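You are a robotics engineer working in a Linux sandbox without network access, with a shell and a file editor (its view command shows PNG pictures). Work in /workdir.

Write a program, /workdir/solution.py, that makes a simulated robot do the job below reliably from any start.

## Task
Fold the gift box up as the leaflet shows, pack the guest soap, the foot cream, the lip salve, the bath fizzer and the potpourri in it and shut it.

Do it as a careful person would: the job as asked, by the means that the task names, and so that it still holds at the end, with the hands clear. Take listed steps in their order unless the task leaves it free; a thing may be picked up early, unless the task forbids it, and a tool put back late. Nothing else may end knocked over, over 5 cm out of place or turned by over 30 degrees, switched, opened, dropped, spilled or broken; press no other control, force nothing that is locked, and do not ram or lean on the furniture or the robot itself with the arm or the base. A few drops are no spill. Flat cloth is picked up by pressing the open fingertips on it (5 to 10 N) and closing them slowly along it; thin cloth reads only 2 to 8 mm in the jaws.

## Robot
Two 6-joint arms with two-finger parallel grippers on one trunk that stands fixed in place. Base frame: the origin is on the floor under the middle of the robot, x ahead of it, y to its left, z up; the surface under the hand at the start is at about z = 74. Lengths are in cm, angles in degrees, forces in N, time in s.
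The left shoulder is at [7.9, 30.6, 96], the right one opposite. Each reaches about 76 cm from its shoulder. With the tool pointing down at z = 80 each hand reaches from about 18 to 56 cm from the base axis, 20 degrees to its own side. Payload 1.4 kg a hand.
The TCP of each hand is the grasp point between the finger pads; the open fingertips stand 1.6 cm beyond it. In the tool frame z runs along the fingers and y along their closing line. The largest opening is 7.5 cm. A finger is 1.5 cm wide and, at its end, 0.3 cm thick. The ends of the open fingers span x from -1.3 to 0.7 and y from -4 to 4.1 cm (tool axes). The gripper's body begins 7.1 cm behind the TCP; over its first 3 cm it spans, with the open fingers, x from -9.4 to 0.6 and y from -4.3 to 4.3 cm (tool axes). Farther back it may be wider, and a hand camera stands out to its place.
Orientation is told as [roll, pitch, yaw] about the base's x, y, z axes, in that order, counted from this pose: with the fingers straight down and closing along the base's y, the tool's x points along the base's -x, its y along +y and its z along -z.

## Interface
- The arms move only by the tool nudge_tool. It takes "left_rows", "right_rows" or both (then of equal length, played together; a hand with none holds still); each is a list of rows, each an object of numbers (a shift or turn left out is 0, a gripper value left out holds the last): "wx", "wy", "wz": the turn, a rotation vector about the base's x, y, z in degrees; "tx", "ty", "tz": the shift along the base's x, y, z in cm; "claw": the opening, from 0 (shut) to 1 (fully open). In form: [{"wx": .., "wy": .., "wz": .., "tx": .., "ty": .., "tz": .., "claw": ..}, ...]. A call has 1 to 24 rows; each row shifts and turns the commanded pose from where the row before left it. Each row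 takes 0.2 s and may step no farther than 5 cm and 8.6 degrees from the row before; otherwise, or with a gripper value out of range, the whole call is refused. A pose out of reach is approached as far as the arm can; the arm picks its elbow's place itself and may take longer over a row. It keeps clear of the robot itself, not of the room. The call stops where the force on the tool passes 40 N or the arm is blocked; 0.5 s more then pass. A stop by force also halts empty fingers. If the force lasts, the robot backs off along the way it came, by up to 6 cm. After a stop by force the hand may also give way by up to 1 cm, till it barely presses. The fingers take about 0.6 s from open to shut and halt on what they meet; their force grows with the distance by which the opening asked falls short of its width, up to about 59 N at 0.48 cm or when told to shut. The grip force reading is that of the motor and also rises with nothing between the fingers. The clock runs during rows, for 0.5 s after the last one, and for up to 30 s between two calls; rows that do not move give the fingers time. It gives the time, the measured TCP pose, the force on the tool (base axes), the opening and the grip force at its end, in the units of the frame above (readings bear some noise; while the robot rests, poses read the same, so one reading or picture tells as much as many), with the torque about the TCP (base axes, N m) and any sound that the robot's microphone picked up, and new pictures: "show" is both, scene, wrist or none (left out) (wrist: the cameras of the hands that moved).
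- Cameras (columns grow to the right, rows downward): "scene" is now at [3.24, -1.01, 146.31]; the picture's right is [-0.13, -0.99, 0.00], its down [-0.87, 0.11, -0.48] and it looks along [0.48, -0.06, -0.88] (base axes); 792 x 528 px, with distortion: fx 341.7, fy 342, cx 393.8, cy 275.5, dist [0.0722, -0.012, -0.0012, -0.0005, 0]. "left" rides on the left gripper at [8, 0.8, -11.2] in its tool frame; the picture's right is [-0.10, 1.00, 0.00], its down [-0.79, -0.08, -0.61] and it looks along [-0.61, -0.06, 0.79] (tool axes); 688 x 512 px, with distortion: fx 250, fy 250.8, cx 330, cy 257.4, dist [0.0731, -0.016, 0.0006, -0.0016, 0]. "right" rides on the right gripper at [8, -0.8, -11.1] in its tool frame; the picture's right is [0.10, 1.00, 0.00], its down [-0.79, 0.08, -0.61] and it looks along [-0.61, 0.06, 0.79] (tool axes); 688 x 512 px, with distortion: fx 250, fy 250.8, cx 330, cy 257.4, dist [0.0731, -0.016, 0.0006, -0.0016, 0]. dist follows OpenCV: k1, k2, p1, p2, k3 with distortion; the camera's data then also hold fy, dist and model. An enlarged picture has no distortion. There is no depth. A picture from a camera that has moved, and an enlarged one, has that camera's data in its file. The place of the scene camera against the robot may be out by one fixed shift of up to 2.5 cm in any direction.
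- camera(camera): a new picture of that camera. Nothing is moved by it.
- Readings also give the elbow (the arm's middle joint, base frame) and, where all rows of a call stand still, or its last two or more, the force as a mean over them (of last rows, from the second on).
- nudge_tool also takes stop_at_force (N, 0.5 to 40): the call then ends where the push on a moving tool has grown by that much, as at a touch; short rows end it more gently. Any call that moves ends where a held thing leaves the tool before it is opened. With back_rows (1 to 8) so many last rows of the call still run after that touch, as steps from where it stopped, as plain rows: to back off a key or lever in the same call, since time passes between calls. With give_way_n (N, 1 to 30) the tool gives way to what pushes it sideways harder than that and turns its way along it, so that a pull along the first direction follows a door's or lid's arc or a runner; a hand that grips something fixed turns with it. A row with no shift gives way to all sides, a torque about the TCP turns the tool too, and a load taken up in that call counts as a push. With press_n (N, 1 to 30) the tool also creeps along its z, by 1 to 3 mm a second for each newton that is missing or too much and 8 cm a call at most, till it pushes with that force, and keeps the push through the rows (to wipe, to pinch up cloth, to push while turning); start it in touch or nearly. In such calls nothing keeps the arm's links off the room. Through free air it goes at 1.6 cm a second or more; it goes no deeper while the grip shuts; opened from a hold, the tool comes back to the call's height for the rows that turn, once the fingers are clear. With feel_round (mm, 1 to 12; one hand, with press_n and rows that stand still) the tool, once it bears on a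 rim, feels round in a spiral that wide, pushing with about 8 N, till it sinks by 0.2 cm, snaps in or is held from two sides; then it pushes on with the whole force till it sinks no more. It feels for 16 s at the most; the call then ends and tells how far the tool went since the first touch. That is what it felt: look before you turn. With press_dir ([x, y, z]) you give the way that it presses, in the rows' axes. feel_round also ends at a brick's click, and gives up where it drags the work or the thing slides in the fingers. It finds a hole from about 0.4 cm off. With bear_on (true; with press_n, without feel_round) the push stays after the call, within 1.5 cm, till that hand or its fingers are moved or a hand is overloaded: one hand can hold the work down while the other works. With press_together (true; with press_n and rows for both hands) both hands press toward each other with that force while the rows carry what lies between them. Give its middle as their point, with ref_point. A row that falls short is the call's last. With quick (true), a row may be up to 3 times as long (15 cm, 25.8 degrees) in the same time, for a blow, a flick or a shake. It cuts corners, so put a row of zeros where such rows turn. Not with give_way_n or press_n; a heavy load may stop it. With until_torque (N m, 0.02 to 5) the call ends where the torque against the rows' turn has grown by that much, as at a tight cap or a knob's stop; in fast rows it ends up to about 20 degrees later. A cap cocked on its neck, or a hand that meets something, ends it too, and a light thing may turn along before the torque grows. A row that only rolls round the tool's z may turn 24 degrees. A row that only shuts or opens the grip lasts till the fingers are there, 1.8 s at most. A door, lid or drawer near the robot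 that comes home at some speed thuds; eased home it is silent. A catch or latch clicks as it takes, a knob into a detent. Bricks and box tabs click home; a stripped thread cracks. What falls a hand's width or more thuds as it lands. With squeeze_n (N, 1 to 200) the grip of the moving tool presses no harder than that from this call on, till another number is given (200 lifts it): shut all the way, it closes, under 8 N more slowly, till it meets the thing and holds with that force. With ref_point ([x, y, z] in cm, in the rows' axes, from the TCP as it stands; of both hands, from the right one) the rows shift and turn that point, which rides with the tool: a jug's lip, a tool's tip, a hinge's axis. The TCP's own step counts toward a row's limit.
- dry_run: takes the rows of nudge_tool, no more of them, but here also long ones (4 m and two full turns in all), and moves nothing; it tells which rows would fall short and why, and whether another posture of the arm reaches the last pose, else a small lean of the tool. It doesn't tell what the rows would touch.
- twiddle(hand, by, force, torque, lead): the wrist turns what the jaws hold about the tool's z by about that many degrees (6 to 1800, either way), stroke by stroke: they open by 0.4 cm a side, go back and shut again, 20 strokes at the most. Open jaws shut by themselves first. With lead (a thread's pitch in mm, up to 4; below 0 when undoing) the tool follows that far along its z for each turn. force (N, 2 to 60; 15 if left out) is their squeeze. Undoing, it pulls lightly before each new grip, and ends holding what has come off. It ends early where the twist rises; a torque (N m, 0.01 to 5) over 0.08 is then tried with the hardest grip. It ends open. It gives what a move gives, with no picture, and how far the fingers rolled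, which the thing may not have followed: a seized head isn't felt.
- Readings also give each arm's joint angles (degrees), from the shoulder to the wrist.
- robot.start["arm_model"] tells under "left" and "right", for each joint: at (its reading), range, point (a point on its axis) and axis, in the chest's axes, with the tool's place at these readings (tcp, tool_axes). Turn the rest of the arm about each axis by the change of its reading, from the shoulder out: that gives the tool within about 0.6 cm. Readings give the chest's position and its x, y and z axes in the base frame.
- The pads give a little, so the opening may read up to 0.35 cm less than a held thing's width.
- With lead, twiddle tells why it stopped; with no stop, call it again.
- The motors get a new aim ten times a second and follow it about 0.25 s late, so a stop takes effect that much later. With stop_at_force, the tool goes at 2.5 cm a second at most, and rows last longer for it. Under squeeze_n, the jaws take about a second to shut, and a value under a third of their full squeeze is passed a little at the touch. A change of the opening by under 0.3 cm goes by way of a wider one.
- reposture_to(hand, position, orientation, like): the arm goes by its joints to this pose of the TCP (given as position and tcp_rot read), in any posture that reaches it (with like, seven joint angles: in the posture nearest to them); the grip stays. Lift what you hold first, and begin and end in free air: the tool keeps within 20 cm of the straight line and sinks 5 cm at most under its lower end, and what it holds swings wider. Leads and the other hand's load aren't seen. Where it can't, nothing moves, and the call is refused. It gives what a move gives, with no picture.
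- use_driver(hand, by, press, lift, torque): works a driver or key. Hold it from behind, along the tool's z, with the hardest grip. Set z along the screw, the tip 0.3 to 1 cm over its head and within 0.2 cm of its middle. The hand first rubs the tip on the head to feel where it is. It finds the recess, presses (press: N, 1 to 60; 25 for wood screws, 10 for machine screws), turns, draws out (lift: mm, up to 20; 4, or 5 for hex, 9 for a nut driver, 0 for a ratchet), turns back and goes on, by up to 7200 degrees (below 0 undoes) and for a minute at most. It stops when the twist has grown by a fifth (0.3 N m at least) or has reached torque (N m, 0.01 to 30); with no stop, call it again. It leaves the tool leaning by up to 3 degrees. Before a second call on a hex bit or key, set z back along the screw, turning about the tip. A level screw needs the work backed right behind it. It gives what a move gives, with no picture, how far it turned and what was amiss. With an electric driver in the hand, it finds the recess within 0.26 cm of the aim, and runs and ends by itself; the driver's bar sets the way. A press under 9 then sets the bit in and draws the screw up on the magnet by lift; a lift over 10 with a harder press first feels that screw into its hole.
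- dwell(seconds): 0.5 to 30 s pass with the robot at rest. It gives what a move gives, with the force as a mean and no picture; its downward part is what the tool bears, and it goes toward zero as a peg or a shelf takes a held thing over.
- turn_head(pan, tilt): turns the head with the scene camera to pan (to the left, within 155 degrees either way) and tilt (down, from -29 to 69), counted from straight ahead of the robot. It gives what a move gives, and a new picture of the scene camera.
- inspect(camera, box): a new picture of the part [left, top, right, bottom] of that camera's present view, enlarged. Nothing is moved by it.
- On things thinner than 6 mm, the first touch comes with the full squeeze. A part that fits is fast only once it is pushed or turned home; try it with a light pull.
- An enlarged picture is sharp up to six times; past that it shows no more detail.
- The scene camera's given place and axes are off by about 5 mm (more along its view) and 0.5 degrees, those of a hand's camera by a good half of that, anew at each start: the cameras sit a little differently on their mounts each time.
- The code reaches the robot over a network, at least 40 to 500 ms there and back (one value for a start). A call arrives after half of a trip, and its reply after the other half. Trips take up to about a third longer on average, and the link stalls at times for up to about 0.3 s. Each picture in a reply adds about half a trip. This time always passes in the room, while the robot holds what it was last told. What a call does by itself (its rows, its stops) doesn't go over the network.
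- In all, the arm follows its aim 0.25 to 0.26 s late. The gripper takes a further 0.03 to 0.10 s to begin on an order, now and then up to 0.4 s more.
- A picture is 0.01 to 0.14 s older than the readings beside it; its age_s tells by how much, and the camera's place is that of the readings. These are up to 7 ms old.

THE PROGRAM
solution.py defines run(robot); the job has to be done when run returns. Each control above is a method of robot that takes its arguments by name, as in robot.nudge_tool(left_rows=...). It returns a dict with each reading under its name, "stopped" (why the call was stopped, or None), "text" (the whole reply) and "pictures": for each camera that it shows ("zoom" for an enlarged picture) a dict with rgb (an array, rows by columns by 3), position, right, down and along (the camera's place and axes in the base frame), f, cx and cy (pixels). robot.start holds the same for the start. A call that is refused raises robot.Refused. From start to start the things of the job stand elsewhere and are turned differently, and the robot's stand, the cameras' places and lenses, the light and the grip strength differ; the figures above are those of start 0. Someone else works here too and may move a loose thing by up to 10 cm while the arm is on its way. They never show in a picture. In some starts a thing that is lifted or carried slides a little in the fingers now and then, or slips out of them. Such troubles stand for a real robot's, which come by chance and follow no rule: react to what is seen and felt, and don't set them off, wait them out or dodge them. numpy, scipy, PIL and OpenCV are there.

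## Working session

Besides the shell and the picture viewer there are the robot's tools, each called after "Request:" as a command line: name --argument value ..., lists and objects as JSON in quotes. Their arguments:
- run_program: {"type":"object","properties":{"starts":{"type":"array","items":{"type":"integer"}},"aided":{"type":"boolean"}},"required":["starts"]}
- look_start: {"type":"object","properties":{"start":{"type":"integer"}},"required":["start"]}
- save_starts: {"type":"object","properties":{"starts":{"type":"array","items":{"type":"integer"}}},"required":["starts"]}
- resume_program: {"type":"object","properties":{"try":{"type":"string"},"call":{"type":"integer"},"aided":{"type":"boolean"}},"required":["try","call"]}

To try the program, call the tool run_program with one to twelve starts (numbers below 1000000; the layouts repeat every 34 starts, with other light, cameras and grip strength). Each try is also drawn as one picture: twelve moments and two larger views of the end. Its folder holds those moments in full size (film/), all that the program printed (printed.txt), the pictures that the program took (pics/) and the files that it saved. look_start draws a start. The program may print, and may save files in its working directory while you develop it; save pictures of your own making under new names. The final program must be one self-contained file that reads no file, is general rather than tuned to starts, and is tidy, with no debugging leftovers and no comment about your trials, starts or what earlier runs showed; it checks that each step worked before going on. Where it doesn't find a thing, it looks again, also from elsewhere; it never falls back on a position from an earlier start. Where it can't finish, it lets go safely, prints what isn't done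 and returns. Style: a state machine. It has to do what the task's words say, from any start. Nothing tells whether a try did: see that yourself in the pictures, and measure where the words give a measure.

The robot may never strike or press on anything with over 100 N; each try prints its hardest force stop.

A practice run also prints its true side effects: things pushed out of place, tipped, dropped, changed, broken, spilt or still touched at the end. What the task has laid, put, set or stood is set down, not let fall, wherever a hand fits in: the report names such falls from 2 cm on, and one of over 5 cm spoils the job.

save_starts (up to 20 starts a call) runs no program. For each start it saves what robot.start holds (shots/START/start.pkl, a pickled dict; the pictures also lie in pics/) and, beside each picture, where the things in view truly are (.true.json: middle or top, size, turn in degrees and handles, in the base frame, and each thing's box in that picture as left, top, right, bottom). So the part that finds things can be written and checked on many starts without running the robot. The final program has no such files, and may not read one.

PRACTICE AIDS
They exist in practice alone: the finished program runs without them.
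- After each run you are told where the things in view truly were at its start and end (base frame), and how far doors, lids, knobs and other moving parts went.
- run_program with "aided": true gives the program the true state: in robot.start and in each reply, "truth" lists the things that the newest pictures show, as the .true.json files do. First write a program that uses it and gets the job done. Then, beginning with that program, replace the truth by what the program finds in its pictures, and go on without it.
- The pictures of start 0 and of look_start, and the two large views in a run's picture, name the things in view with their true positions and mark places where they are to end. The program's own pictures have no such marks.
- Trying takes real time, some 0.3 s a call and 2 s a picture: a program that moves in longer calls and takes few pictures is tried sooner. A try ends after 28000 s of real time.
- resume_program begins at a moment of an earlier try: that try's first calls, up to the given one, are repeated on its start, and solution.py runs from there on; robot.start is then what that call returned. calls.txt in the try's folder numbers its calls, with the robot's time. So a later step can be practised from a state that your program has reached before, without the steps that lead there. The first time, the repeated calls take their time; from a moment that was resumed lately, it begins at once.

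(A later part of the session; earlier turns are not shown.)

```bash
cd /workdir && cat motion.py
```

```text
"""Folds the gift box, packs it and shuts it. Lengths are in cm, angles in degrees, forces in N."""
import contextlib
import itertools
import re

import cv2
import numpy as np
from scipy.ndimage import map_coordinates
from scipy.optimize import least_squares
from scipy.spatial.distance import cdist
from scipy.spatial.transform import Rotation

X, Y, UP = np.eye(3)
ZERO = np.zeros(3)
TOOL_DOWN = np.diag([-1., 1., -1.])
TIP = np.array([-0.3, 0., 1.6])
CAMERA = np.array([8.3, 0., -12.8])
OPEN = 7.5
TRUNK, CLEAR_AHEAD = 19.5, 45
JOINTS = [0, 1, 3, 4, 5, 6]
LEAST_ELBOW = 34
JOINT_STIFFNESS = np.array([80., 80., 80., 10., 10., 10.])
JOINT_LAG = np.array([.23, .58, .54, .42, .42, .4])
JOINT_SAG = np.array([0., 0., .2, -.12, 0., 0.])
ARM_ERRORS = np.array([.7, 1, 1, 2.5, 1.5, 2.5, 1.2, 1.2, 1.2, .5, .5, .3, .3, .3])


class Trouble(Exception):
    """A step did not go as planned."""


def unit(vector):
    return np.asarray(vector, float) / np.linalg.norm(vector)


def turn(vector):
    """Rotation matrix of a rotation vector."""
    return Rotation.from_rotvec(np.radians(vector)).as_matrix()


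def turn_of(matrix):
    return np.degrees(Rotation.from_matrix(matrix).as_rotvec())


def cosd(angle):
    return np.cos(np.radians(angle))


def sind(angle):
    return np.sin(np.radians(angle))


def bearing(vector):
    return np.degrees(np.arctan2(vector[1], vector[0]))


def between(first, second, angle):
    """The first of two axes turned toward the second."""
    return first * cosd(angle) + second * sind(angle)


def grid(xs, ys, z):
    return np.array([(x, y, z) for x in xs for y in ys], float)


def tool_axes(along, camera_side):
    """Tool orientation with the fingers along one vector and the hand camera toward the other."""
    z = unit(along)
    x = unit(camera_side - z * (z @ camera_side))
    return np.column_stack([x, np.cross(z, x), z])


# ---------------------------------------------------------------- moving

class Chain:
    """Kinematics of one arm, given by its joints' axes and its fingertips in one posture."""

    def __init__(self, q, points, axes, tip, R, limits):
        self.q, self.points, self.axes, self.tip, self.R, self.limits = q, points, axes, tip, R, limits
        self.cross = [np.cross(np.eye(3), axis) for axis in axes]
        self.root = points[0]

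    def corrected(self, errors):
        """The chain with offsets of its six joints, a shift and a tilt of its root and a shift of its fingertips."""
        offsets, shift, tilt, tip_shift = np.split(errors, [6, 9, 11])
        tilt = turn([*tilt, 0])
        points = self.root + shift + (np.vstack([self.points, self.tip + self.R @ tip_shift]) - self.root) @ tilt.T
        return Chain(self.q - offsets, points[:6], self.axes @ tilt.T, points[6], tilt @ self.R, self.limits)

    def forward(self, q):
        """Fingertip, tool axes, and each joint's axis and place."""
        R, shift, axes, points = np.eye(3), ZERO, [], []
        for axis, point, K, angle in zip(self.axes, self.points, self.cross, np.radians(q - self.q)):
            axes.append(R @ axis)
            points.append(R @ point + shift)
            R = R @ (np.eye(3) + np.sin(angle) * K + (1 - np.cos(angle)) * K @ K)
            shift = points[-1] - R @ point
        return R @ self.tip + shift, R @ self.R, np.array(axes), np.array(points)

    def inverse(self, tip, R, q):
        """Joint angles near q for a pose, and how far it is missed. The place counts for more than the turn."""
        low, high = self.limits + [[2], [-2]]
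        q = np.clip(q, low, high)
        for _ in range(50):
            at, turned, axes, points = self.forward(q)
            error = np.r_[tip - at, 3 * np.radians(turn_of(R @ turned.T))]
            J = np.vstack([np.cross(axes, at - points).T, 3 * axes.T])
            for _ in range(2):
                step = np.degrees(np.linalg.solve(J.T @ J + .3 * np.eye(6), J.T @ error))
                J[:, ((q <= low) & (step < 0)) | ((q >= high) & (step > 0))] = 0
            if abs(step).max() < .02:
                break
            q = np.clip(q + step * min(1, 12 / abs(step).max()), low, high)
        return q, np.linalg.norm(error[:3]) + 4 * np.linalg.norm(error[3:])

    def posture(self, tip, R):
        """Like inverse, but from neutral postures."""
        return min((self.inverse(tip, R, np.array([bearing(tip - self.root), 30, 85, 50, 90, roll]))
                    for roll in (-60, 60)), key=lambda found: found[1])


class Arm:
    """One arm: the pose wanted of its fingertips, the command that yields it, and its readings."""

    def __init__(self, start, name):
        model, chest = start['arm_model'][name], np.array(start['chest position'])
        self.name, self.side = name, 1 if name == 'left' else -1
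        limits = np.array(model['range'], float)[JOINTS].T
        limits[0, 2] = LEAST_ELBOW
        R = Rotation.from_matrix(np.array(model['tool_axes']).T).as_matrix()
        self.told = self.chain = Chain(np.array(model['at'])[JOINTS], np.array(model['point'])[JOINTS] + chest,
                                       np.array([unit(axis) for axis in np.array(model['axis'])[JOINTS]]),
                                       model['tcp'] + chest + R @ TIP, R, limits)
        self.camera_shift, self.holds = ZERO, False
        self.read(start)
        self.width = min(OPEN, self.opening)
        self.halt()
        self.restart()

    def read(self, reply):
        self.told_R = Rotation.from_euler('xyz', reply[self.name + '_tcp_rot'], degrees=True).as_matrix() @ TOOL_DOWN
        self.told_tip = reply[self.name + '_position'] + self.told_R @ TIP
        self.seen_q = np.array(reply[self.name + '_joint angles'])[JOINTS]
        self.seen_tip, self.seen_R = self.chain.forward(self.seen_q)[:2]
        self.opening = reply[self.name + '_grip_width']

    def halt(self):
        """Take the measured pose as the commanded one, as the robot does at a stop."""
        self.command, self.drift = (self.told_tip - self.told_R @ TIP, self.told_R), 0

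    def restart(self):
        """Take the measured pose as the wanted one."""
        self.q, self.tip, self.R = self.seen_q, self.seen_tip, self.seen_R
        self.force, self.heading = ZERO, np.zeros(6)

    def calibrate(self, views):
        """Fit the chain's errors to true poses (joint angles, fingertip, tool axes). Tells whether they agree."""
        def misses(errors):
            chain = self.told.corrected(errors)
            poses = [(chain.forward(q), tip, R) for q, tip, R in views]
            return np.ravel([np.r_[(pose[0] - tip) / .12, turn_of(pose[1] @ R.T) / .3] for pose, tip, R in poses])

        if len(views) < 4:
            return False
        errors = least_squares(lambda e: np.r_[misses(e), e / ARM_ERRORS], 0 * ARM_ERRORS, loss='soft_l1', f_scale=2, max_nfev=12).x
        self.chain = self.told.corrected(errors)
        self.tip, self.R = self.chain.forward(self.q)[:2]
        return np.median(abs(misses(errors))) < 2.5

    def outward(self, point):
        """The level direction from the shoulder to a point."""
        return unit((point - self.chain.root) * [1, 1, 0])

    def reaches(self, tip, R, spare=1.5):
        """Whether the hand gets there with some reach to spare, clear of the robot's trunk."""
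        if (tip + R @ CAMERA)[0] < TRUNK + 1 or (tip - 14 * R[:, 2])[0] < TRUNK + 4:
            return False
        tip = tip + spare * self.outward(tip)
        return np.linalg.norm((tip - 20 * R[:, 2] - self.chain.root)[:2]) < 56 and self.chain.posture(tip, R)[1] < .06

    def row(self, q, width, force):
        """The row that brings the soft joints to q while the fingertips exert this force."""
        self.heading = np.clip(self.heading + (q - self.q) / .3, -1, 1)
        self.q = q
        tip, _, axes, points = self.chain.forward(q)
        spring = np.degrees(np.cross(axes, tip - points) @ force / 100 / JOINT_STIFFNESS)
        aim = np.clip(q + spring + JOINT_LAG * self.heading - JOINT_SAG, *(self.told.limits + [[.7], [-.7]]))
        tip, R = self.told.forward(aim)[:2]
        shift, spin = tip - R @ TIP - self.command[0], turn_of(R @ self.command[1].T)
        share = 1 / max(1, np.linalg.norm(shift) / 4.9, np.linalg.norm(spin) / 8.5)
        self.command = self.command[0] + share * shift, turn(share * spin) @ self.command[1]
        values = [*share * shift, *share * spin, np.clip(width / OPEN, 0, 1)]
        return dict(zip(('tx', 'ty', 'tz', 'wx', 'wy', 'wz', 'claw'), map(float, values)))

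    def take_back(self, rows):
        """Take rows that were not played off the command."""
        for row in rows[::-1]:
            shift, spin = np.reshape(list(row.values())[:6], (2, 3))
            self.command = self.command[0] - shift, turn(-spin) @ self.command[1]


class Aim:
    """A way point of one hand. What is left out stays as it is."""

    def __init__(self, tip=None, R=None, width=None, force=None):
        self.values = tip, R, width, force

    def resolve(self, arm):
        now = arm.tip, arm.R, arm.width, arm.force
        return [old if new is None else np.array(new, float) for new, old in zip(self.values, now)]


STAY = Aim()


class Body:
    """Moves the two arms."""

    def __init__(self, robot):
        self.robot, self.reply, self.heard = robot, robot.start, ''
        self.arms = [Arm(robot.start, name) for name in ('left', 'right')]

    def move(self, paths, step=2., swing=7., **options):
        """Straight lines through the way points {arm: [Aim, ...]}, at most step cm and swing degrees a row."""
        plan = {arm: [] for arm in paths}
        for aims in itertools.zip_longest(*paths.values(), fillvalue=STAY):
            goals = {arm: aim.resolve(arm) for arm, aim in zip(paths, aims)}
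            count = max(max(np.linalg.norm(tip - arm.tip) / step, np.linalg.norm(turn_of(R @ arm.R.T)) / swing,
                            np.linalg.norm(force - arm.force) / 4, 1) for arm, (tip, R, _, force) in goals.items())
            count = int(np.ceil(count - 1e-6))
            for arm, (tip, R, width, force) in goals.items():
                spin, q = turn_of(R @ arm.R.T), plan[arm][-1][0] if plan[arm] else arm.q
                for t in np.arange(1, count + 1) / count:
                    q = arm.chain.inverse(arm.tip + (tip - arm.tip) * t, turn(spin * t) @ arm.R, q)[0]
                    plan[arm].append((q, arm.width + (width - arm.width) * t, arm.force + (force - arm.force) * t))
                arm.tip, arm.R, arm.width, arm.force = tip, R, width, force
        self.send(plan, options)

    def travel(self, aims, **options):
        """Through free air by the joints, to {arm: Aim}, without dipping or swinging out to the back of the table."""
        goals = {arm: aim.resolve(arm) for arm, aim in aims.items()}
        ends = {arm: arm.chain.posture(*goal[:2])[0] for arm, goal in goals.items()}
        count = 2
        for arm, end in ends.items():
            poses = [arm.chain.forward(q)[:2] for q in np.linspace(arm.q, end, 9)]
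            for (a, A), (b, B) in zip(poses, poses[1:]):
                count = max(count, 8 * np.linalg.norm(b - a) / 3.8, 8 * np.linalg.norm(turn_of(B @ A.T)) / 7.5)
        plan = {arm: [] for arm in aims}
        for arm, (tip, R, width, _) in goals.items():
            floor, wall = min(arm.tip[2], tip[2]), max(arm.tip[0], tip[0], CLEAR_AHEAD)
            for q in np.linspace(arm.q, ends[arm], int(np.ceil(count)) + 1)[1:]:
                at, turned = arm.chain.forward(q)[:2]
                if at[2] < floor or at[0] > wall:
                    q = arm.chain.inverse(np.array([min(at[0], wall), at[1], max(at[2], floor)]), turned, q)[0]
                plan[arm].append((q, width, ZERO))
            arm.tip, arm.R, arm.width, arm.force = tip, R, width, ZERO
        self.send(plan, options)
        for arm in aims:
            if arm.drift or np.linalg.norm(arm.seen_tip - arm.chain.forward(arm.q)[0]) > 1.5 or abs(arm.seen_q - arm.q).max() > 4:
                self.realign(arm)

    def realign(self, arm):
        """Rows add up, and so does what they fall short: give the commanded pose outright."""
        position, R = arm.command
        angles = Rotation.from_matrix(R @ TOOL_DOWN).as_euler('xyz', degrees=True)
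        with contextlib.suppress(self.robot.Refused):
            self.hear(self.robot.reposture_to(hand=arm.name, position=position.tolist(), orientation=angles.tolist(),
                                              like=np.insert(arm.q, 2, 0).tolist()))
            arm.drift = 0
            self.check_stop([arm])

    def send(self, plan, options):
        """Play {arm: [(joint angles, width, force), ...]}. Card that slides off a finger which only pushes it is no reason to stop."""
        while any(plan.values()):
            rows = {arm: [arm.row(*step) for step in steps[:24]] for arm, steps in plan.items()}
            self.hear(self.robot.nudge_tool(**{arm.name + '_rows': rows[arm] for arm in rows}, **options))
            stop = self.reply['stopped'] or ''
            if 'left the tool' in stop and not any(arm.holds and arm.name + ' hand' in stop for arm in self.arms):
                count, done = max(map(len, plan.values())), int(re.search(r'\d+|$', stop)[0] or 24)
                plan = {arm: plan.get(arm, count * [(arm.q, arm.width, arm.force)]) for arm in self.arms}
                plan = {arm: steps + steps[-1:] for arm, steps in plan.items()}
            else:
                self.check_stop(rows)
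                done = self.check_reach(rows)
            plan = {arm: steps[done:] for arm, steps in plan.items()}

    def check_stop(self, arms):
        stop = self.reply['stopped']
        if stop:
            for arm in self.arms:
                arm.holds &= not ('left the tool' in stop and arm.name + ' hand' in stop)
            self.give_up(arms, stop)

    def check_reach(self, rows):
        """How many of the rows were played: one that falls short is the last. A little may be missing."""
        done = 24
        for key, arm in itertools.product(self.reply, rows):
            if key.startswith(arm.name + ' hand out of reach'):
                done = min(done, int(re.search(r'\d+|$', self.reply[key])[0] or 24))
                short = re.search(r'short by ([\d.]+) cm and ([\d.]+)', self.reply[key])
                arm.drift += .1 + float(short[1]) + float(short[2]) / 4 if short else 9
        for arm in rows:
            arm.take_back(rows[arm][done:])
        if any('out of reach' in key for key in self.reply) and any(arm.drift > 1.5 for arm in rows):
            self.give_up(rows, 'an arm falls short')
        return done

    def give_up(self, arms, reason):
        for arm in arms:
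            arm.restart()
        raise Trouble(reason)

    def wait(self, seconds):
        self.hear(self.robot.dwell(seconds=seconds))

    def hear(self, reply):
        self.reply = reply
        self.heard += reply.get('heard') or ''
        for arm in self.arms:
            arm.read(reply)
            if reply['stopped']:
                arm.halt()
```

```bash
cd /workdir && cat sight.py
```

```text
from motion import *


# ---------------------------------------------------------------- the card

TABLE = 74.
CARD = .3
HALF_WIDTH, HALF_DEPTH, WALL, LID = 8.66, 9.17, 5.08, 17.32
SIDE_END, FRONT_END, FLAP_END = 13.8, 19.85, 35.75


class Panel:
    """One panel of the flat blank. Its outline starts and ends on its hinge; 'cut' lists the edges that are cut."""

    def __init__(self, parent, outline, cut, mirror=(1, 1)):
        self.parent = parent
        self.corners = np.c_[np.array(outline) * mirror, np.zeros(len(outline))]
        spans = np.roll(self.corners, -1, 0) - self.corners
        self.outward = np.array([unit(np.cross(span, UP)) for span in spans])
        self.outward *= np.sign(self.outward[0] @ (self.corners[0] - self.corners.mean(0)))
        self.bounds = (self.outward * self.corners).sum(1)
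        self.axis = np.cross(UP, self.outward[-1])
        marks = [(corner + span * t / np.linalg.norm(span), out, i in cut)
                 for i, (corner, span, out) in enumerate(zip(self.corners, spans, self.outward))
                 for t in np.arange(.4, np.linalg.norm(span) - .2, .6)]
        self.marks, self.mark_outward, self.mark_cut = map(np.array, zip(*marks))
        low, high = self.corners.min(0), self.corners.max(0)
        inside = grid(np.arange(low[0] + .8, high[0], 1.3), np.arange(low[1] + .8, high[1], 1.3), 0).reshape(-1, 3)
        self.surface = np.vstack([self.marks[::2], inside[(inside @ self.outward.T <= self.bounds).all(1)]])


def strip(half_width, start, end):
    return [(-half_width, start), (-half_width, end), (half_width, end), (half_width, start)]


PANELS = {'base': Panel(None, strip(8.66, -9.17, 9.17), ()),
          'front': Panel('base', strip(8.8, -9.17, -14.26), (0, 2)),
          'top': Panel('front', strip(8.45, -14.26, -14.94), (0, 2)),
          'inner': Panel('top', strip(8.4, -14.94, -19.85), (0, 1, 2)),
          'back': Panel('base', strip(8.8, 9.17, 14.25), (0, 2)),
          'lid': Panel('back', strip(8.2, 14.25, 31.57), ()),
          'flap': Panel('lid', [(-7.7, 31.57), (-6.6, 35.75), (6.6, 35.75), (7.7, 31.57)], (0, 1, 2))}
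for _place, _x in (('near', -1), ('far', 1)):
    PANELS[_place + ' side'] = Panel('base', [(8.66, -8.82), (13.8, -8.82), (13.8, 8.82), (8.66, 8.82)], (1,), (_x, 1))
    PANELS[_place + ' wing'] = Panel('lid', [(8.2, 15), (10.2, 15.9), (11.7, 17.5), (12.5, 19.6), (12.5, 29.1),
                                             (8.2, 30.7)], range(5), (_x, 1))
    for _end, _y in (('front', -1), ('back', 1)):
        PANELS[f'{_place} {_end} ear'] = Panel(_place + ' side', [(8.9, 8.82), (8.9, 14.65), (12.6, 14.65),
                                                                  (13.65, 12.8), (13.65, 8.82)], range(4), (_x, _y))


class Shape:
    """The card with its hinges at given angles, in the frame of its base."""

    def __init__(self, angles):
        self.poses = {'base': (np.eye(3), UP * CARD / 2)}
        for name, panel in list(PANELS.items())[1:]:
            R, shift = self.poses[panel.parent]
            bent = R @ turn(panel.axis * angles[name]) if angles.get(name) else R
            self.poses[name] = bent, shift + (R - bent) @ panel.corners[0]

    def first_hit(self, eye, points):
        """How far behind each point the line of sight first meets the card (below 0: before it)."""
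        rays, best = points - eye, np.full(len(points), np.inf)
        for name, panel in PANELS.items():
            R, shift = self.poses[name]
            start, along = (eye - shift) @ R, rays @ R
            t = (np.sign(start[2]) * CARD / 2 - start[2]) / (along[:, 2] + 1e-9)
            inside = ((start + t[:, None] * along) @ panel.outward.T <= panel.bounds + .1).all(1) & (t > 0)
            best[inside] = np.minimum(best, t)[inside]
        return (best - 1) * np.linalg.norm(rays, axis=1)

    def edges(self, names=PANELS):
        return np.concatenate([PANELS[name].marks @ self.poses[name][0].T + self.poses[name][1] for name in names])

    def surface(self):
        return np.concatenate([PANELS[name].surface @ R.T + shift for name, (R, shift) in self.poses.items()])

    def outline(self, eye, names=PANELS):
        """Points of these panels where the pink ends as seen from the eye, and the way across the edge at each."""
        outward = np.concatenate([PANELS[name].mark_outward @ self.poses[name][0].T for name in names])
        face = np.concatenate([np.tile(self.poses[name][0][:, 2], (len(PANELS[name].marks), 1)) for name in names])
        cut = np.concatenate([PANELS[name].mark_cut for name in names])
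        points = self.edges(names)
        view = (eye - points) / np.linalg.norm(eye - points, axis=1)[:, None]
        face *= np.sign((face * view).sum(1))[:, None]
        points += face * CARD / 2
        across = np.cross(np.cross(face, outward), view)
        across /= np.linalg.norm(across, axis=1)[:, None]
        free = np.isinf([self.first_hit(eye, points + gap * across) for gap in (.25, .5)]).all(0)
        seen = (self.first_hit(eye, points) > -.4) & (free | cut & ((outward * view).sum(1) > .5))
        return points[seen], across[seen]


class Frame:
    """Where the box stands: x across it, away from the robot, y toward its lid."""

    def __init__(self, x, y, yaw, hand):
        self.place, self.hand = np.array([x, y, yaw], float), hand
        self.centre = np.array([x, y, TABLE])
        self.axes = turn(UP * yaw) @ np.diag([1., hand, 1.])

    def moved(self, change):
        return Frame(*(self.place + change), self.hand)

    def at(self, points):
        return self.centre + np.asarray(points, float) @ self.axes.T

    def local(self, points):
        return (points - self.centre) @ self.axes

    def aim(self, tip=None, along=None, camera=None, width=None, force=None):
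        return Aim(None if tip is None else self.at(tip),
                   None if along is None else tool_axes(self.axes @ along, self.axes @ camera),
                   width, None if force is None else self.axes @ force)


# ---------------------------------------------------------------- seeing

class Picture:
    """One picture with its colour maps and its camera, which is turned by R and shifted."""

    def __init__(self, data, R, shift):
        self.eye = R @ data['position'] + shift
        self.axes = np.array([data['right'], data['down'], data['along']]) @ R.T
        self.K = np.array([[data['f'], 0, data['cx']], [0, data.get('fy', data['f']), data['cy']], [0, 0, 1.]])
        self.dist = np.array(data.get('dist', np.zeros(5)), float)
        red, green, blue = cv2.GaussianBlur(data['rgb'].astype(np.float32), (0, 0), 1).transpose(2, 0, 1)
        self.light = (red + green + blue) / 3
        self.red, self.blue = (red - green) / (red + green + 20), (blue - green) / (blue + green + 20)
        glare = 1 + 2.5 * np.clip((red - 246) / 6, 0, 1) * np.clip((self.blue + .035) / .015, 0, 1)
        pink = self.red * glare + np.minimum(0, self.blue + .05) - np.maximum(0, self.blue - .08)
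        around = np.maximum(cv2.GaussianBlur(self.red, (0, 0), 4), .03)
        self.pink = np.clip(np.minimum(pink / .14, (self.red / around - .72) / .2), 0, 1)

    def pixel(self, points):
        x, y, z = np.moveaxis((points - self.eye) @ self.axes.T, -1, 0)
        x, y = x / np.maximum(z, .1), y / np.maximum(z, .1)
        r = np.minimum(x * x + y * y, 3.5)
        k1, k2, p1, p2, k3 = self.dist
        s = 1 + r * (k1 + r * (k2 + r * k3)) + 2 * p1 * y + 2 * p2 * x
        return np.stack([x * s + p2 * r, y * s + p1 * r], -1) * np.diag(self.K)[:2] + self.K[:2, 2]

    def blobs(self, mask, z):
        """The outlines of the patches in a mask, laid on the level z, the largest first."""
        mask = cv2.morphologyEx(mask.astype(np.uint8), cv2.MORPH_OPEN, np.ones((3, 3)))
        outlines = []
        for contour in cv2.findContours(mask, cv2.RETR_EXTERNAL, cv2.CHAIN_APPROX_NONE)[0]:
            flat = cv2.undistortPoints(contour.astype(float), self.K, self.dist)[:, 0]
            rays = np.c_[flat, np.ones(len(flat))] @ self.axes
            if rays[:, 2].max() < -.1:
                outlines.append((self.eye + rays * (z - self.eye[2]) / rays[:, 2:])[:, :2].astype(np.float32))
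        return sorted(outlines, key=cv2.contourArea, reverse=True)

    def sample(self, image, points):
        return map_coordinates(image, np.moveaxis(self.pixel(points), -1, 0)[::-1], order=1, cval=np.nan)

    def contrast(self, points, across, gap=.15):
        """How much pinker it is inside the edge than outside."""
        return np.nan_to_num(self.sample(self.pink, points - gap * across) - self.sample(self.pink, points + gap * across))

    def snap(self, points, across, reach):
        """For each point the nearest end of the pink in the picture: its pixel, direction and whether there is one."""
        steps = np.linspace(-reach, reach, 2 * int(reach / .05) + 1)
        drop = self.contrast(points[:, None] + steps[:, None] * across[:, None], across[:, None], .12)
        best = np.argmax(np.minimum(drop, .4) + .3 * drop - .12 * abs(steps) / reach, 1)
        near = np.maximum(drop, 0) ** 2 * (abs(steps - steps[best, None]) < .2)
        edge = points + across * (near @ steps / (near.sum(1) + 1e-9))[:, None]
        normal = (self.pixel(edge + .1 * across) - self.pixel(edge)) / .1
        found = drop[np.arange(len(best)), best] > .22
        return self.pixel(edge), normal / (normal ** 2).sum(1)[:, None], found

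    def fit(self, place, values, points, across, reaches):
        """Adjust the values so that place(values, points) lies on the edges. Gives them and the share that fits."""
        for reach in reaches:
            at = place(values, points)
            pixel, normal, found = self.snap(at, place(values, points + across) - at, reach)
            result = least_squares(lambda v: ((self.pixel(place(v, points)) - pixel) * normal).sum(1) * found,
                                   values, loss='cauchy', f_scale=reach / 6, max_nfev=15)
            values = result.x
        return values, np.mean(found & (abs(result.fun) < .2))

    def match(self, points, across, gap):
        """How well an outline (the last axis but one) lies on the edges, to within about the gap."""
        return (np.minimum(self.contrast(points, across, gap), .7) - .12).sum(-1)

    def search(self, frame, shape, shifts, turns, gap, names=PANELS):
        """The best of the shifted and turned places of the card, and its score."""
        points, across = (part[::3] for part in shape.outline(frame.local(self.eye), names))
        shifts = grid(shifts, shifts, 0)
        found = []
        for yaw in turns:
            turned = frame.moved([0, 0, yaw])
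            scores = self.match(turned.at(points) + shifts[:, None], across @ turned.axes.T, gap)
            found.append((turned.moved(shifts[scores.argmax()]), scores.max()))
        return max(found, key=lambda pair: pair[1])

    def locate(self, frame, shape, reaches, names=PANELS):
        """The place of the card near the given one, and the share of its outline that fits."""
        change, share = self.fit(lambda v, points: frame.moved(v).at(points), np.zeros(3),
                                 *shape.outline(frame.local(self.eye), names), reaches)
        return frame.moved(change), share

    def misfit(self, points, across, pivot, reaches):
        """The shift and the turn about the pivot by which the camera is off, going by edges whose place is known."""
        return self.fit(lambda v, at: (at - pivot - v[:3]) @ turn(v[3:]) + pivot, np.zeros(6), points, across, reaches)

    def best_angles(self, frame, choices, slack):
        """Of several sets of hinge angles, the one with which the card looks most like the picture."""
        def score(angles):
            points, across = Shape(angles).outline(frame.local(self.eye))
            points, across = frame.at(points), across @ frame.axes.T
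            contrast = self.contrast(points + np.linspace(-slack, slack, 5)[:, None, None] * across, across)
            pixels = self.pixel(points) * np.linalg.norm(frame.centre - self.eye) / self.K[0, 0]
            crowding = np.maximum(0, 1 - cdist(pixels, pixels) / 1.2).sum(1)
            return ((np.maximum(contrast.max(0), 0) - .35) / crowding).sum()
        return max(choices, key=score)

    def table_edge(self):
        """How far ahead of the robot the table begins."""
        xs, ys = np.arange(16, 42, .25), np.arange(-44, 45, 1.)
        points = grid(xs, ys, TABLE).reshape(len(xs), -1, 3)
        pale = np.median(np.nan_to_num(self.sample(self.light * (1 + self.blue - self.red), points)), 1)
        return xs[5 + np.argmax(pale[8:] / (pale[:-8] + 5))]

    def leaflet(self):
        """Points on the leaflet's board, going by the three drawings of its lowest row; none if they are not seen."""
        drawings = [np.r_[outline.mean(0), TABLE] for outline in self.blobs(self.pink > .7, TABLE + 3.8)
                    if 12 < cv2.contourArea(outline) < 150]
        rows = [(left, right) for left, middle, right in itertools.permutations(drawings, 3)
                if 15 < left[1] - right[1] < 38 and abs(left[0] - right[0]) < 16
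                and np.linalg.norm(.543 * left + .457 * right - middle) < 1.2]
        if not rows:
            return np.zeros((0, 3))
        left, right = min(rows, key=lambda row: row[0][0] + row[1][0])
        across = (right - left) / .658
        back = np.cross(UP, across)
        slope = between(UP * np.linalg.norm(across), back, 30)
        return left - .064 * back + grid(np.linspace(-.138, .862, 25), np.linspace(0, .72, 18), 0) @ [across, slope, ZERO]


class Item:
    """One of the things to pack: its size, its colour and its spot in the box."""

    def __init__(self, name, size, red, blue, spot, lengthwise=None, top_only=False):
        self.name, self.size, self.red, self.blue = name, np.array(size), red, blue
        self.spot, self.lengthwise, self.top_only = np.array([*spot, CARD]), lengthwise, top_only
        self.round = size[0] == size[1]
        self.centre, self.yaw, self.doubted = None, 0, False

    def find(self, picture, floor=TABLE, near=None, within=14):
        """Take its place and turn from the picture. Tells whether it is seen there."""
        length, width, height = self.size
        mask = ((picture.red > self.red[0]) & (picture.red < self.red[1]) & (picture.blue > self.blue[0])
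                & (picture.blue < self.blue[1]) & (picture.light > 25))
        level = floor + height * (1 if self.top_only else .5)
        angles, yaws = np.arange(0, 180, 7.5), np.arange(0, 180, 1.5)
        ways, off = np.array([cosd(angles), sind(angles)]), angles - yaws[:, None]
        widths = np.full(off.shape, width) if self.round else length * abs(cosd(off)) + width * abs(sind(off))
        found = []
        for outline in picture.blobs(mask, level)[:25]:
            low, high = (outline @ ways).min(0), (outline @ ways).max(0)
            centre = np.r_[np.linalg.lstsq(ways.T, (low + high) / 2, rcond=None)[0], floor]
            flank = abs((centre - picture.eye)[:2] @ ways) * height / (picture.eye[2] - level)
            errors = high - low + .5 - widths - (0 if self.top_only else flank)
            best = errors.std(1).argmin()
            error = errors[best].std() + abs(errors[best].mean()) / 2
            if error < .8 and 18 < centre[0] < 85 and (near is None or np.linalg.norm(centre - near) < within):
                found.append((error, yaws[best], centre))
        if found:
            _, self.yaw, self.centre = min(found, key=lambda entry: entry[0])
        return bool(found)

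    def rim(self):
        """Points round its foot."""
        ring = np.array([between(X, Y, angle) for angle in range(0, 360, 15)])
        if not self.round:
            ring /= abs(ring).max(1)[:, None]
        return self.centre + ring * self.size / 2 @ turn(UP * self.yaw).T


class Eyes:
    """Takes pictures, with the cameras put where they have been found to be."""

    def __init__(self, body):
        self.body, self.robot = body, body.robot
        self.correction = np.eye(3), ZERO
        self.ahead = None

    def wide(self, pan=0):
        picture = Picture(self.robot.turn_head(pan=pan, tilt=60)['pictures']['scene'], *self.correction)
        if pan:
            self.robot.turn_head(pan=0, tilt=60)
        else:
            self.ahead = picture
        return picture

    def close(self, points, margin=28):
        """An enlarged picture of the part of the scene that holds these points."""
        pixels, size = self.ahead.pixel(points), self.ahead.light.shape[::-1]
        box = [int(v) for corner in (pixels.min(0) - margin, pixels.max(0) + margin) for v in np.clip(corner, 0, size)]
        return Picture(self.robot.inspect(camera='scene', box=box)['pictures']['zoom'], *self.correction)

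    def hand(self, arm):
        self.body.move({arm: [STAY]}, show='wrist')
        R = arm.seen_R @ arm.told_R.T
        shift = arm.seen_tip + arm.seen_R @ arm.camera_shift - R @ arm.told_tip
        return Picture(self.body.reply['pictures'][arm.name], R, shift)

    def hand_pose(self, arm, frame):
        """Joint angles, and the fingertip and tool axes as the hand camera's view of the flat blank shows them."""
        picture = self.hand(arm)
        points, across = Shape({}).outline(frame.local(picture.eye))
        points, across = frame.at(points), across @ frame.axes.T
        lit = picture.sample(picture.light, points) > .45 * np.percentile(picture.light, 60)
        if lit.sum() < 60:
            return None
        off, share = picture.misfit(points[lit], across[lit], arm.seen_tip, (4, 3, 2, 1, .5, .3))
        return (arm.seen_q, arm.seen_tip + off[:3], turn(off[3:]) @ arm.seen_R) if share > .5 else None

    def level(self, frame):
        """Correct the scene camera so that the flat blank lies on the table. Gives the share of it that fits."""
        flat = Shape({})
        picture = self.close(frame.at(flat.edges()))
        points, across = flat.outline(frame.local(picture.eye))
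        off, share = picture.misfit(frame.at(points), across @ frame.axes.T, frame.centre, (2, 1, .5, .3))
        tilt = turn(off[3:] * [1, 1, 0])
        eye = picture.eye + UP * (off[:3] + turn(off[3:]) @ (picture.eye - frame.centre) + frame.centre - picture.eye)
        self.correction = tilt @ self.correction[0], tilt @ (self.correction[1] - picture.eye) + eye
        return share

    def find_fingertips(self, arm):
        """Correct a hand camera's place by where it sees its own open fingertips."""
        picture = self.hand(arm)
        xs, corners = np.arange(2.2, -1.5, -.03), []
        for ys in (np.arange(-5.2, -2.8, .03), np.arange(2.8, 5.2, .03)):
            points = grid(xs, ys, 0).reshape(len(xs), -1, 3)
            light = picture.sample(picture.light, arm.seen_tip + points @ arm.seen_R.T)
            dark = (light < np.percentile(light, [4, 65]).mean()).astype(np.uint8)
            labels = cv2.connectedComponents(dark)[1]
            finger = points[labels == np.bincount(labels[-1], dark[-1]).argmax()]
            end = np.sort(finger[:, 0])[-min(8, len(finger))]
            corners.append([end, finger[finger[:, 0] > end - .45, 1].mean(), 0])
        eye = (picture.eye - arm.seen_tip) @ arm.seen_R
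        shift = .95 * X - eye - (np.mean(corners, 0) - eye) * 8 / (corners[1][1] - corners[0][1])
        sound = abs(corners[0][0] - corners[1][0]) < .25 and np.linalg.norm(shift) < 1.3
        if sound:
            arm.camera_shift = arm.camera_shift + shift
        return sound
```

```bash
cd /workdir && cat dev.py mk.sh lg.sh sec.sh sh.sh build.py ed.py
```

```text
# practice-only harness: logging + state pickles
import re,os,sys,pickle,time,builtins,traceback
import numpy as np
from job import *
import motion,sight,bench,packing,job as jobmod
np.set_printoptions(suppress=True,precision=1,linewidth=250)
AB={'near side':'Ns','far side':'Fs','near front ear':'Nfe','far front ear':'Ffe','near back ear':'Nbe','far back ear':'Fbe','front':'fw','top':'top','inner':'in','back':'bw','lid':'lid','near wing':'Nw','far wing':'Fw','flap':'flap'}
START=int(os.getcwd().split('start')[-1].split('_')[0]) if 'start' in os.getcwd() else 0
class G: troubles=0;meas={};margin=False;f=None;job=None;T={};now={};n=0;t=0;zoom=();last={};hand=1
def log(*a):
    if G.f is None: G.f=open('log.txt','w')
    if G.meas: builtins.print('MEAS',*G.meas.values(),file=G.f);G.meas={}
    builtins.print(' '.join(' '.join(map(str,a)).split()).replace('[ ','[').replace(' ]',']'),file=G.f,flush=True)
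def upd(r):
    G.now={}
    for t in r.get('truth',[]):
        if t['name']=='gift box': G.hand=1 if abs(t['yaw'])<90 else -1
    for t in r.get('truth',[]):
        k=t['name'].replace('gift box ','').replace('lid wing','wing').replace('lid flap','flap').replace('wall top','top').replace(' wall','')
        a,b=('near','far')[::G.hand];G.now[k.replace('left',a).replace('right',b)]=t
    if 'lid' in G.now and 'gift box' in G.now and 'back' not in G.now and 'pivot' in G.now['lid']:
        t=G.now['gift box'];p=turn(-UP*t['yaw'])@(np.array(G.now['lid']['pivot'])-t['centre']);G.now['back']={'now':np.degrees(np.arctan2(p[2],p[1]-9.17))}
    G.T.update(G.now)
def tbox():
    t=G.T.get('gift box')
    return t and Frame(*t['centre'][:2],(t['yaw']+90)%180-90,G.hand)
def changes():
    o=''
    if 'gift box' in G.now:
        t=G.now['gift box'];s=f'{tbox().place}'+(f't{t["tilt"]}' if t['tilt'] else '')
        if s!=G.last.get('box'): o+=' box'+s;G.last['box']=s
    for k,v in AB.items():
        if k in G.now and 'now' in G.now[k] and abs(G.now[k]['now']-G.last.get(k,0))>1.5: G.last[k]=G.now[k]['now'];o+=f' {v}={G.last[k]:.0f}'
    for i in G.job.items:
        if i.name in G.now:
            t=G.now[i.name];c=np.array(t['centre'])
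            if np.linalg.norm(c-G.last.setdefault(i.name,c))>.25: G.last[i.name]=c;o+=f' {i.name[-5:]}{c}{t["yaw"]:.0f}'+(f't{t["tilt"]}' if t.get('tilt') else '')
    return o
class Proxy:
    def __init__(s,robot): s.r=robot;s.start=robot.start;s.Refused=robot.Refused
    def __getattr__(s,name):
        def call(**k):
            try: r=getattr(s.r,name)(**k)
            except s.Refused as e: log('REFUSED',name,str(e)[:200]);raise
            finally: G.n+=1
            upd(r);G.t=r.get('time',G.t)
            if name not in('nudge_tool','dwell'): return r
            f=sys._getframe(1)
            while f.f_code.co_filename.endswith(('motion.py','dev.py')): f=f.f_back
            tag=f.f_code.co_name;j=G.job;o=f'[{G.n}] {tag}:{f.f_lineno}';box=j.box or Frame(0,0,0,1)
            if tag in('park','stand_back','calibrate','fly','transfer'): box=Frame(0,0,0,1)
            tip=None
            for a in j.body.arms:
                a.read(r)
                if a.name+'_rows' in k:
                    at,R=a.chain.forward(a.q)[:2];tip=a.seen_tip;o+=f' {a.name[0]}{box.local(a.seen_tip)}'
                    if len(k[a.name+'_rows'])<24:
                        o+=f' e{(a.seen_tip-a.tip)@box.axes}';e=turn_of(a.seen_R@a.R.T)@box.axes
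                        if abs(e).max()>2.5: o+=f' r{np.round(e).astype(int)}'
                        if np.linalg.norm(turn_of(R@a.R.T))>1 or np.linalg.norm(at-a.tip)>.1: o+=f' MISS{np.round(a.q).astype(int)}'
                    o+=f' F{np.round(np.array(r[a.name+"_force"])@box.axes).astype(int)} w{a.opening:.2f}'
            ex={k:v for k,v in r.items() if not k.startswith(('left_','right_','chest','head','left joints','right joints','stops so')) and k not in('text','time','truth','pictures') and v}
            c=changes();L,R=j.body.arms
            if G.margin and tip is not None and np.linalg.norm(L.seen_tip-R.seen_tip)<32:
                a=L if 'left_rows' in k else R;d=s.dry_run(**{a.name+'_rows':[dict(ty=-a.side*.5)]*8})
                m=re.search(r'ows? (\d+)[^.]*other arm',d['text']);c=(f' GAP{(int(m[1])-1)/2}' if m else '')+c
            if c or ex or 'MISS' in o or tag not in('park','stand_back','calibrate','fly','rise','hand','press'): log(o+c,'!!'+str(list(ex.values()))[:200] if ex else '')
            if tag in G.zoom and j.eyes.ahead:
                if tip is not None: G.tip=tip
                u,v=j.eyes.ahead.pixel(G.tip);w=G.zoom[tag];u=np.clip(u,w/2,792-w/2);v=np.clip(v,w/3,528-w/3)
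                s.inspect(camera='scene',box=[int(u-w/2),int(v-w/3),int(u+w/2),int(v+w/3)])
            return r
        return call
def wrap(cls,name,after):
    old=getattr(cls,name)
    def new(s,*a,**k):
        t=time.process_time();r=old(s,*a,**k);G.cpu=time.process_time()-t;after(s,r,*a);return r
    setattr(cls,name,new)
wrap(Picture,'fit',lambda s,r,*a:setattr(G,'share',r[1]))
wrap(Bench,'look',lambda s,r,*a:log(f'[{G.n}] LOOK',s.box.place,'err',tbox() and s.box.place-tbox().place,f'share {G.share:.2f}',changes()))
def _meas(s,r,hs):
    for h in hs: t=G.T.get(h,{}).get('now',np.nan);G.meas[h]=f'{AB[h]}:{s.angles[h]}/{t:.0f}'+('' if h in G.now else '?')
wrap(Bench,'measure',_meas);wrap(Job,'measure_front',lambda s,r:_meas(s,r,('front','top','inner')))
wrap(Eyes,'find_fingertips',lambda s,r,arm:log(' tips',r,np.round(arm.camera_shift,2).tolist()))
def _cal(s,r,views):
    m=np.array([np.r_[s.chain.forward(q)[0]-t,turn_of(s.chain.forward(q)[1]@R.T)] for q,t,R in views] or [np.zeros(6)])
    log(' CAL',s.name,r,len(views),'rms',np.round(m.std(0),2).tolist(),'shift',views and s.chain.forward(views[0][0])[0]-s.told.forward(views[0][0])[0])
wrap(Arm,'calibrate',_cal)
def _find(s,r,p,*a):
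    t=G.T.get(s.name);cam='scene' if p.eye[2]>130 else 'hand'
    if r and t: log(f'[{G.n}] FIND',s.name[-5:],cam,s.centre[:2],'err',(s.centre-t['centre'])[:2],'' if s.round else round((s.yaw-t['yaw']+90)%180-90))
    else: log(f'[{G.n}] FIND',s.name[-5:],cam,r and s.centre)
wrap(Item,'find',_find)
wrap(Packing,'plan',lambda s,r,arm,item,*a:log(' PLAN',item.name,arm.name,r and f'across {r[0].across} lean {r[0].lean} head {r[1]:.0f} -> {r[2][:2]} box{s.box.local(r[2])[:2]} {r[3]:.0f}',f'cpu {G.cpu:.1f}'))
jobmod.print=lambda *a:(log('PRINT',*a),builtins.print(*a),setattr(G,'troubles',G.troubles+1))
Arm.holds=False;Arm.drift=0
Job.FRESH=lambda:dict(squared=set(),packed=False)
class P(pickle.Pickler):
    def persistent_id(s,o): return 'robot' if isinstance(o,Proxy) else None
def go(robot,stop=None,resume=None,zoom={},state=None,limit=2400,margin=False,troubles=99):
    proxy=Proxy(robot);upd(robot.start);G.zoom=zoom;G.margin=margin
    if resume:
        import glob
        class U(pickle.Unpickler):
            def persistent_load(s,i): return proxy
        run,name=resume[START] if isinstance(resume,dict) else resume
        f=glob.glob(f'/workdir/runs/{run}_start{START}/state_*{name}.pkl')[0];G.job=j=U(open(f,'rb')).load();G.n=int(f.split('state_')[1][:3])
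        j.state=state or j.state;j.tries={};j.__dict__={**Job.FRESH(),**j.__dict__}
        if not hasattr(j,'leaflet'): j.leaflet=Picture(pickle.load(open(f'/workdir/runs/047_start{START}/out.pkl','rb'))['scene']['pictures']['scene'],*j.eyes.correction).leaflet()
    else: G.job=j=Job(proxy)
    t0=None
    try:
        while j.state!=stop:
            t0=G.t if not t0 else t0
            if G.t-t0>limit or G.troubles>=troubles: break
            log(f'=== {j.state} call {G.n} t {G.t:.0f}'+(f' edge {j.edge}' if j.state=='calibrate' else ''))
            j.picture=None;j.body.reply={}
            if j.eyes.ahead is not None and j.state!='calibrate': a=j.eyes.ahead;a.red=a.blue=a.pink=None;a.light=np.zeros(a.light.shape,bool)
            P(open(f'state_{G.n:03d}_{j.state}{j.tries.get(j.state,0)}.pkl','wb')).dump(j)
            if not j.advance(): break
    except Exception: log(traceback.format_exc()[-900:]);j.let_go()
    log(f'=== END {j.state} call {G.n} t {G.t:.0f}',' '.join(f'{v}={G.T[k]["now"]:.0f}' for k,v in AB.items() if 'now' in G.T.get(k,{})))
    if j.state==stop: j.picture=None;j.body.reply={};P(open(f'state_{G.n:03d}_{j.state}0.pkl','wb')).dump(j)
# mk.sh "args of dev.go"
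printf "import sys; sys.path.insert(0,'/workdir')\nimport dev\ndef run(robot): dev.go(robot,$1)\n" > /workdir/solution.py
# lg.sh RUN regex [cols] [tail]
for d in /workdir/runs/$1*; do echo "== $(basename $d)"; grep -E "${2:-.}" $d/log.txt | cut -c1-${3:-170} | tail -n ${4:-60}; done
# sec.sh RUN_startN from_state to_state regex cols
sed -n "/=== $2/,/=== $3/p" /workdir/runs/$1/log.txt | grep -E "${4:-.}" | sed -E 's/ F\[[^]]*\]//g' | cut -c1-${5:-170}
# sh.sh RUN_startN from_state nlines [regex]
sed -n "/=== $2/,\$p" /workdir/runs/$1/log.txt | grep -E "${4:-.}" | head -$3 | sed -E 's/ (ourri|izzer|soap|cream|salve)\[[^]]*\][-0-9t]*//g; s/ w[07]\.[0-9]+//g; s/ MISS\[[^]]*\]/ MISS/' | cut -c1-190
import re
parts=[re.sub(r'^from \w+ import \*\n','',open(f+'.py').read(),flags=re.M).strip('\n') for f in 'motion sight bench folding packing job'.split()]
open('solution.py','w').write('\n\n\n'.join(parts)+'\n')
def ed(f,*pairs):
    s=open(f).read()
    for a,b in zip(pairs[::2],pairs[1::2]):
        assert s.count(a)==1,(f,s.count(a),a[:70])
        s=s.replace(a,b)
    open(f,'w').write(s)
```

```bash
cd /workdir && grep -E "===|PRINT" runs/063_start14/log.txt | cut -c1-150 | tr '\n' ';' ; echo; sh sh.sh 063_start14 shut 60
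```

```text
=== survey call 0 t 0;=== calibrate call 4 t 6 edge 28.25;=== clear call 44 t 72;=== clear call 61 t 99;=== drag call 61 t 99;=== drag call 75 t 120;=== near_side call 77 t 124;=== far_side call 95 t 167;=== square_sides call 118 t 225;=== square_sides call 128 t 262;=== square_sides call 138 t 300;=== ears call 140 t 305;=== ears call 161 t 373;=== ears call 182 t 440;=== front call 184 t 443;=== front call 200 t 487;=== lock call 214 t 525;=== hand_over call 220 t 540;=== hand_over call 238 t 584;=== hand_over call 257 t 621;=== hand_over call 274 t 654;=== lid call 274 t 654;=== lid call 296 t 706;=== wings call 300 t 711;=== wings call 313 t 755;=== wings call 326 t 796;=== flap call 332 t 805;=== flap call 342 t 833;=== pack call 347 t 845;=== pack call 367 t 876;=== pack call 387 t 908;=== pack call 407 t 941;=== pack call 428 t 972;=== pack call 449 t 1006;=== pack call 468 t 1036;=== shut call 475 t 1040;=== shut call 498 t 1113;=== flap call 501 t 1116;=== shut call 511 t 1146;=== shut call 534 t 1218;=== flap call 537 t 1222;=== shut call 547 t 1251;=== shut call 570 t 1324;=== flap call 573 t 1328;=== shut call 583 t 1355;=== END shut call 583 t 1355 Ns=89 Fs=89 Nfe=90 Ffe=90 Nbe=89 Fbe=89 fw=90 top=84 in=95 bw=44 lid=47 Nw=76 Fw=89 flap=41;
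=== shut call 475 t 1040
[477] LOOK [37.9 -0.6 -0.1] err [0.5 0.6 -0.1] share 0.89
MEAS bw:21/25 lid:45/41 Nw:87/88 Fw:87/89 flap:45/46
[478] raise_back:276 l[-0.1 34.8 6.8] e[-0.1 0.4 0.] F[-5 -3 2] r[0.1 -13.2 7.9] e[0.1 -0.1 -0.1] F[0 -1 4]
[479] raise_back:277 l[-0.2 17. 3.] e[-0.2 0.3 -0.] F[2 3 1] r[-0.2 -9.9 2.8] e[-0.2 -0.1 -0.1] F[2 -1 0]
[480] raise_back:278 l[-0.3 9. 6.5] e[-0.3 0.1 0.4] F[1 4 3] r[-0.3 -9.6 2.7] e[-0.3 0.2 -0.2] F[2 -3 1] box[37.4 -1.6 1.] bw=80 lid=48
[481] raise_back:279
[482] raise_back:280 l[-0. 19. 6.2] e[-0. 0.3 -0.] F[-5 -5 4] r[-0.3 -9.9 2.6] e[-0.3 -0. -0.3] F[-1 1 1] bw=40 lid=44
[483] lower_lid:285 l[0.1 19.6 6.1] e[0.1 0.3 0.] F[1 -1 1]
[484] lower_lid:286 l[0.3 9. 7.4] e[0.3 0.9 0.7] F[3 12 -1] r[-0.2 -10.2 2.5] e[-0.2 -0.4 -0.5] F[-1 -8 3] box[37.9 -2.3 -2.]t1 bw=63 lid=57
[485] lower_lid:288 l[2.9 8.6 7.7] e[2.9 1.5 1.7] r[-1 -4 4] F[0 15 8] box[39.2 -3.6 -10.] bw=65
[486] lower_lid:289 bw=68 lid=54
[487] lower_lid:290 l[1.4 7.2 7.2] e[1.4 0.1 1.2] r[0 -3 1] F[0 2 5] r[-0.1 -17.4 4.7] e[-0.1 -0.3 -0.3] F[2 1 -3] box[38.2 -5.2 -8.]
[488] LOOK [38.7 -4.6 -8.1] err [0.5 0.6 -0.1] share 0.91
[489] lower_lid:293 l[-0.8 7.6 5.4] e[-0.8 0.5 -0.6] F[-7 2 4] r[0.1 -13. 7.1] e[0.1 -0. 0.1] F[-5 -4 0] box[37.9 -10.1 -4.]
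[490] tuck_flap:299 l[-1.1 5.8 6.3] e[-1.1 -1.3 0.3] F[-3 2 0] r[0.7 -3.3 6.8] e[0.7 3.3 1.1] r[7 -2 1] F[0 0 1] box[37.8 -12.2 -1.] Ns=89 bw=61 lid=51 Nw=79
[491] tuck_flap:301 l[-1.5 5.6 3.6] e[-1.5 -0.7 -1.2] F[-4 3 2] box[37.9 -16.2 1.] bw=42 flap=42
[492] tuck_flap:302 l[-2. 7. 2.5] e[-2. 0.7 -2.3] r[3 4 0] F[0 -1 1] r[-0.2 -9.9 6.4] e[-0.2 0.1 -0.1] F[2 2 0] lid=46
[493] tuck_flap:303 l[-2.1 7.3 2.4] e[-2.1 1. -2.3] r[3 4 0] F[0 -1 1] r[-0.1 -6.2 10.8] e[-0.1 -0.1 -0.1] F[-6 -5 0]
[494] tuck_flap:304 r[-0.1 -6. 6.4] e[-0.1 -0. 0.1] F[1 -1 2]
[495] press_lid:309 r[-1.8 -7.7 3.6] e[-1.8 -1.6 -1.8] r[-4 3 -1] F[0 0 2]
[496] press_lid:310
[497] leave_box:313 l[-0.1 31.9 14.8] e[-0.1 0.1 0.1] F[-5 -6 0]
=== shut call 498 t 1113
[501] LOOK [38.3 -15.4 0.9] err [0.4 0.8 -0.1] share 0.85
MEAS bw:41/42? lid:48/46? Nw:79/79 Fw:42/89? flap:45/42
=== flap call 501 t 1116
[503] LOOK [38.3 -15.4 0.9] err [0.4 0.8 -0.1] share 0.89
[504] take_front:180 r[-2.2 -9. 8.9] e[-0.3 -0.2 -0.1] F[0 0 2] w3.60
[505] grip:110 r[-2.2 -8.8 2.3] e[-0.2 0. -0.1] F[0 -1 2] box[37.9 -16.3 1.] in=94
[507] hold_for_lid:295 r[-2.2 -8.8 2.2] e[-0.3 0. -0.2] F[0 0 2]
[508] carry:105 r[-2.2 7.1 2.2] e[-0.1 -0.5 -0.2] F[-2 -2 0] box[38. -0.6 -1.]
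[509] hold_for_lid:297 r[-2.1 -9.4 2.1] e[-0.2 -0.5 -0.3] F[1 -4 7]
[510] LOOK [38.5 0.2 -0.8] err [0.5 0.8 0.2] share 0.69
MEAS bw:44/42? lid:44/46? Nw:79/79? Fw:89/89? flap:45/42?
[511] release:123 r[-6.8 -8.1 10.5] e[-0.2 -0. 0.1] F[3 1 -2] w3.56
=== shut call 511 t 1146
[513] LOOK [38.5 0. -1.1] err [0.5 0.6 -0.1] share 0.87
MEAS bw:40/42 lid:48/46 Nw:81/79 Fw:86/89 flap:44/42
[514] raise_back:276 l[-0.1 33.6 8.5] e[-0.1 0.3 0.1] F[-3 -3 2] r[-0.3 -13.2 8.] e[-0.3 -0.1 0.1] F[-3 -1 2]
[515] raise_back:277 l[-0.3 15.8 4.6] e[-0.3 0.2 -0.1] F[2 2 -2] r[-0.5 -10. 2.8] e[-0.5 -0.2 -0.2] F[0 -2 2]
[516] raise_back:278 l[-0.4 9. 6.3] e[-0.4 0.1 0.3] F[2 4 2] r[-0.4 -9.6 2.8] e[-0.4 0.2 -0.2] F[-1 -5 1] box[38. -1.1 0.] bw=81
[517] raise_back:279 box[38. -1. 0.]
[518] raise_back:280 l[-0. 18.9 6.] e[-0. 0.2 -0.2] F[-4 -3 2] r[-0.2 -9.9 2.6] e[-0.2 -0.1 -0.3] F[0 0 -1] bw=42 lid=45
[519] lower_lid:285 l[-0. 19.5 5.9] e[-0. 0.2 -0.1] F[-2 -2 4]
[520] lower_lid:286 l[0.1 9. 7.1] e[0.1 0.8 0.4] F[1 11 1] r[-0.1 -10. 2.6] e[-0.1 -0.2 -0.3] F[-2 -6 2] box[38.5 -1.6 -3.] bw=66 lid=56
[521] lower_lid:288 l[2.4 8.4 7.7] e[2.4 1.4 1.6] r[-1 -4 3] F[0 14 7] box[39.6 -2.8 -10.] bw=68
[522] lower_lid:289 box[39.2 -2.4 -9.] bw=82 lid=48
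[523] lower_lid:290 l[1.7 7.3 7.5] e[1.7 0.2 1.5] r[-1 -4 1] F[0 3 5] r[0. -17.4 4.7] e[0. -0.2 -0.3] F[0 2 -2]
[524] LOOK [39.7 -1.8 -9.2] err [0.5 0.6 -0.2] share 0.83
[525] lower_lid:293 l[-0.8 7.3 6.1] e[-0.8 0.2 0.1] F[-8 3 6] r[-0.1 -13.1 6.9] e[-0.1 -0.1 -0.1] F[-6 -4 0] box[38.7 -5.1 -7.]
[526] tuck_flap:299 l[-0.9 5.7 6.6] e[-0.9 -1.4 0.6] r[-3 1 -2] F[-2 2 0] r[0.7 -3.1 6.9] e[0.7 3.4 1.2] r[7 -2 1] F[3 1 2] box[38.9 -9.1 -1.] bw=62 Nw=77
[527] tuck_flap:301 l[-1.7 5.4 3.3] e[-1.7 -0.9 -1.4] r[-1 3 -1] F[-4 2 2] box[38.8 -13.4 1.] bw=43 lid=51 flap=39
[528] tuck_flap:302 l[-2.2 6.9 2.4] e[-2.2 0.6 -2.3] r[3 4 0] F[-1 -1 1] r[-0.3 -10.1 6.2] e[-0.3 -0.1 -0.2] F[4 2 -1] lid=47
[529] tuck_flap:303 l[-2.2 7.1 2.5] e[-2.2 0.8 -2.3] r[3 4 0] F[-1 -1 -1] r[0. -6.3 10.9] e[0. -0.3 -0.] F[-3 -5 0]
[530] tuck_flap:304 r[-0.2 -6.1 6.3] e[-0.2 -0.1 -0.1] F[-1 -1 2]
[531] press_lid:309 r[-1.8 -7.9 3.2] e[-1.8 -1.9 -2.1] r[-4 3 -1] F[0 0 2]
[532] press_lid:310
[533] leave_box:313 l[-0.3 31.7 14.7] e[-0.3 0. 0.1] F[-7 -7 0]
=== shut call 534 t 1218
```

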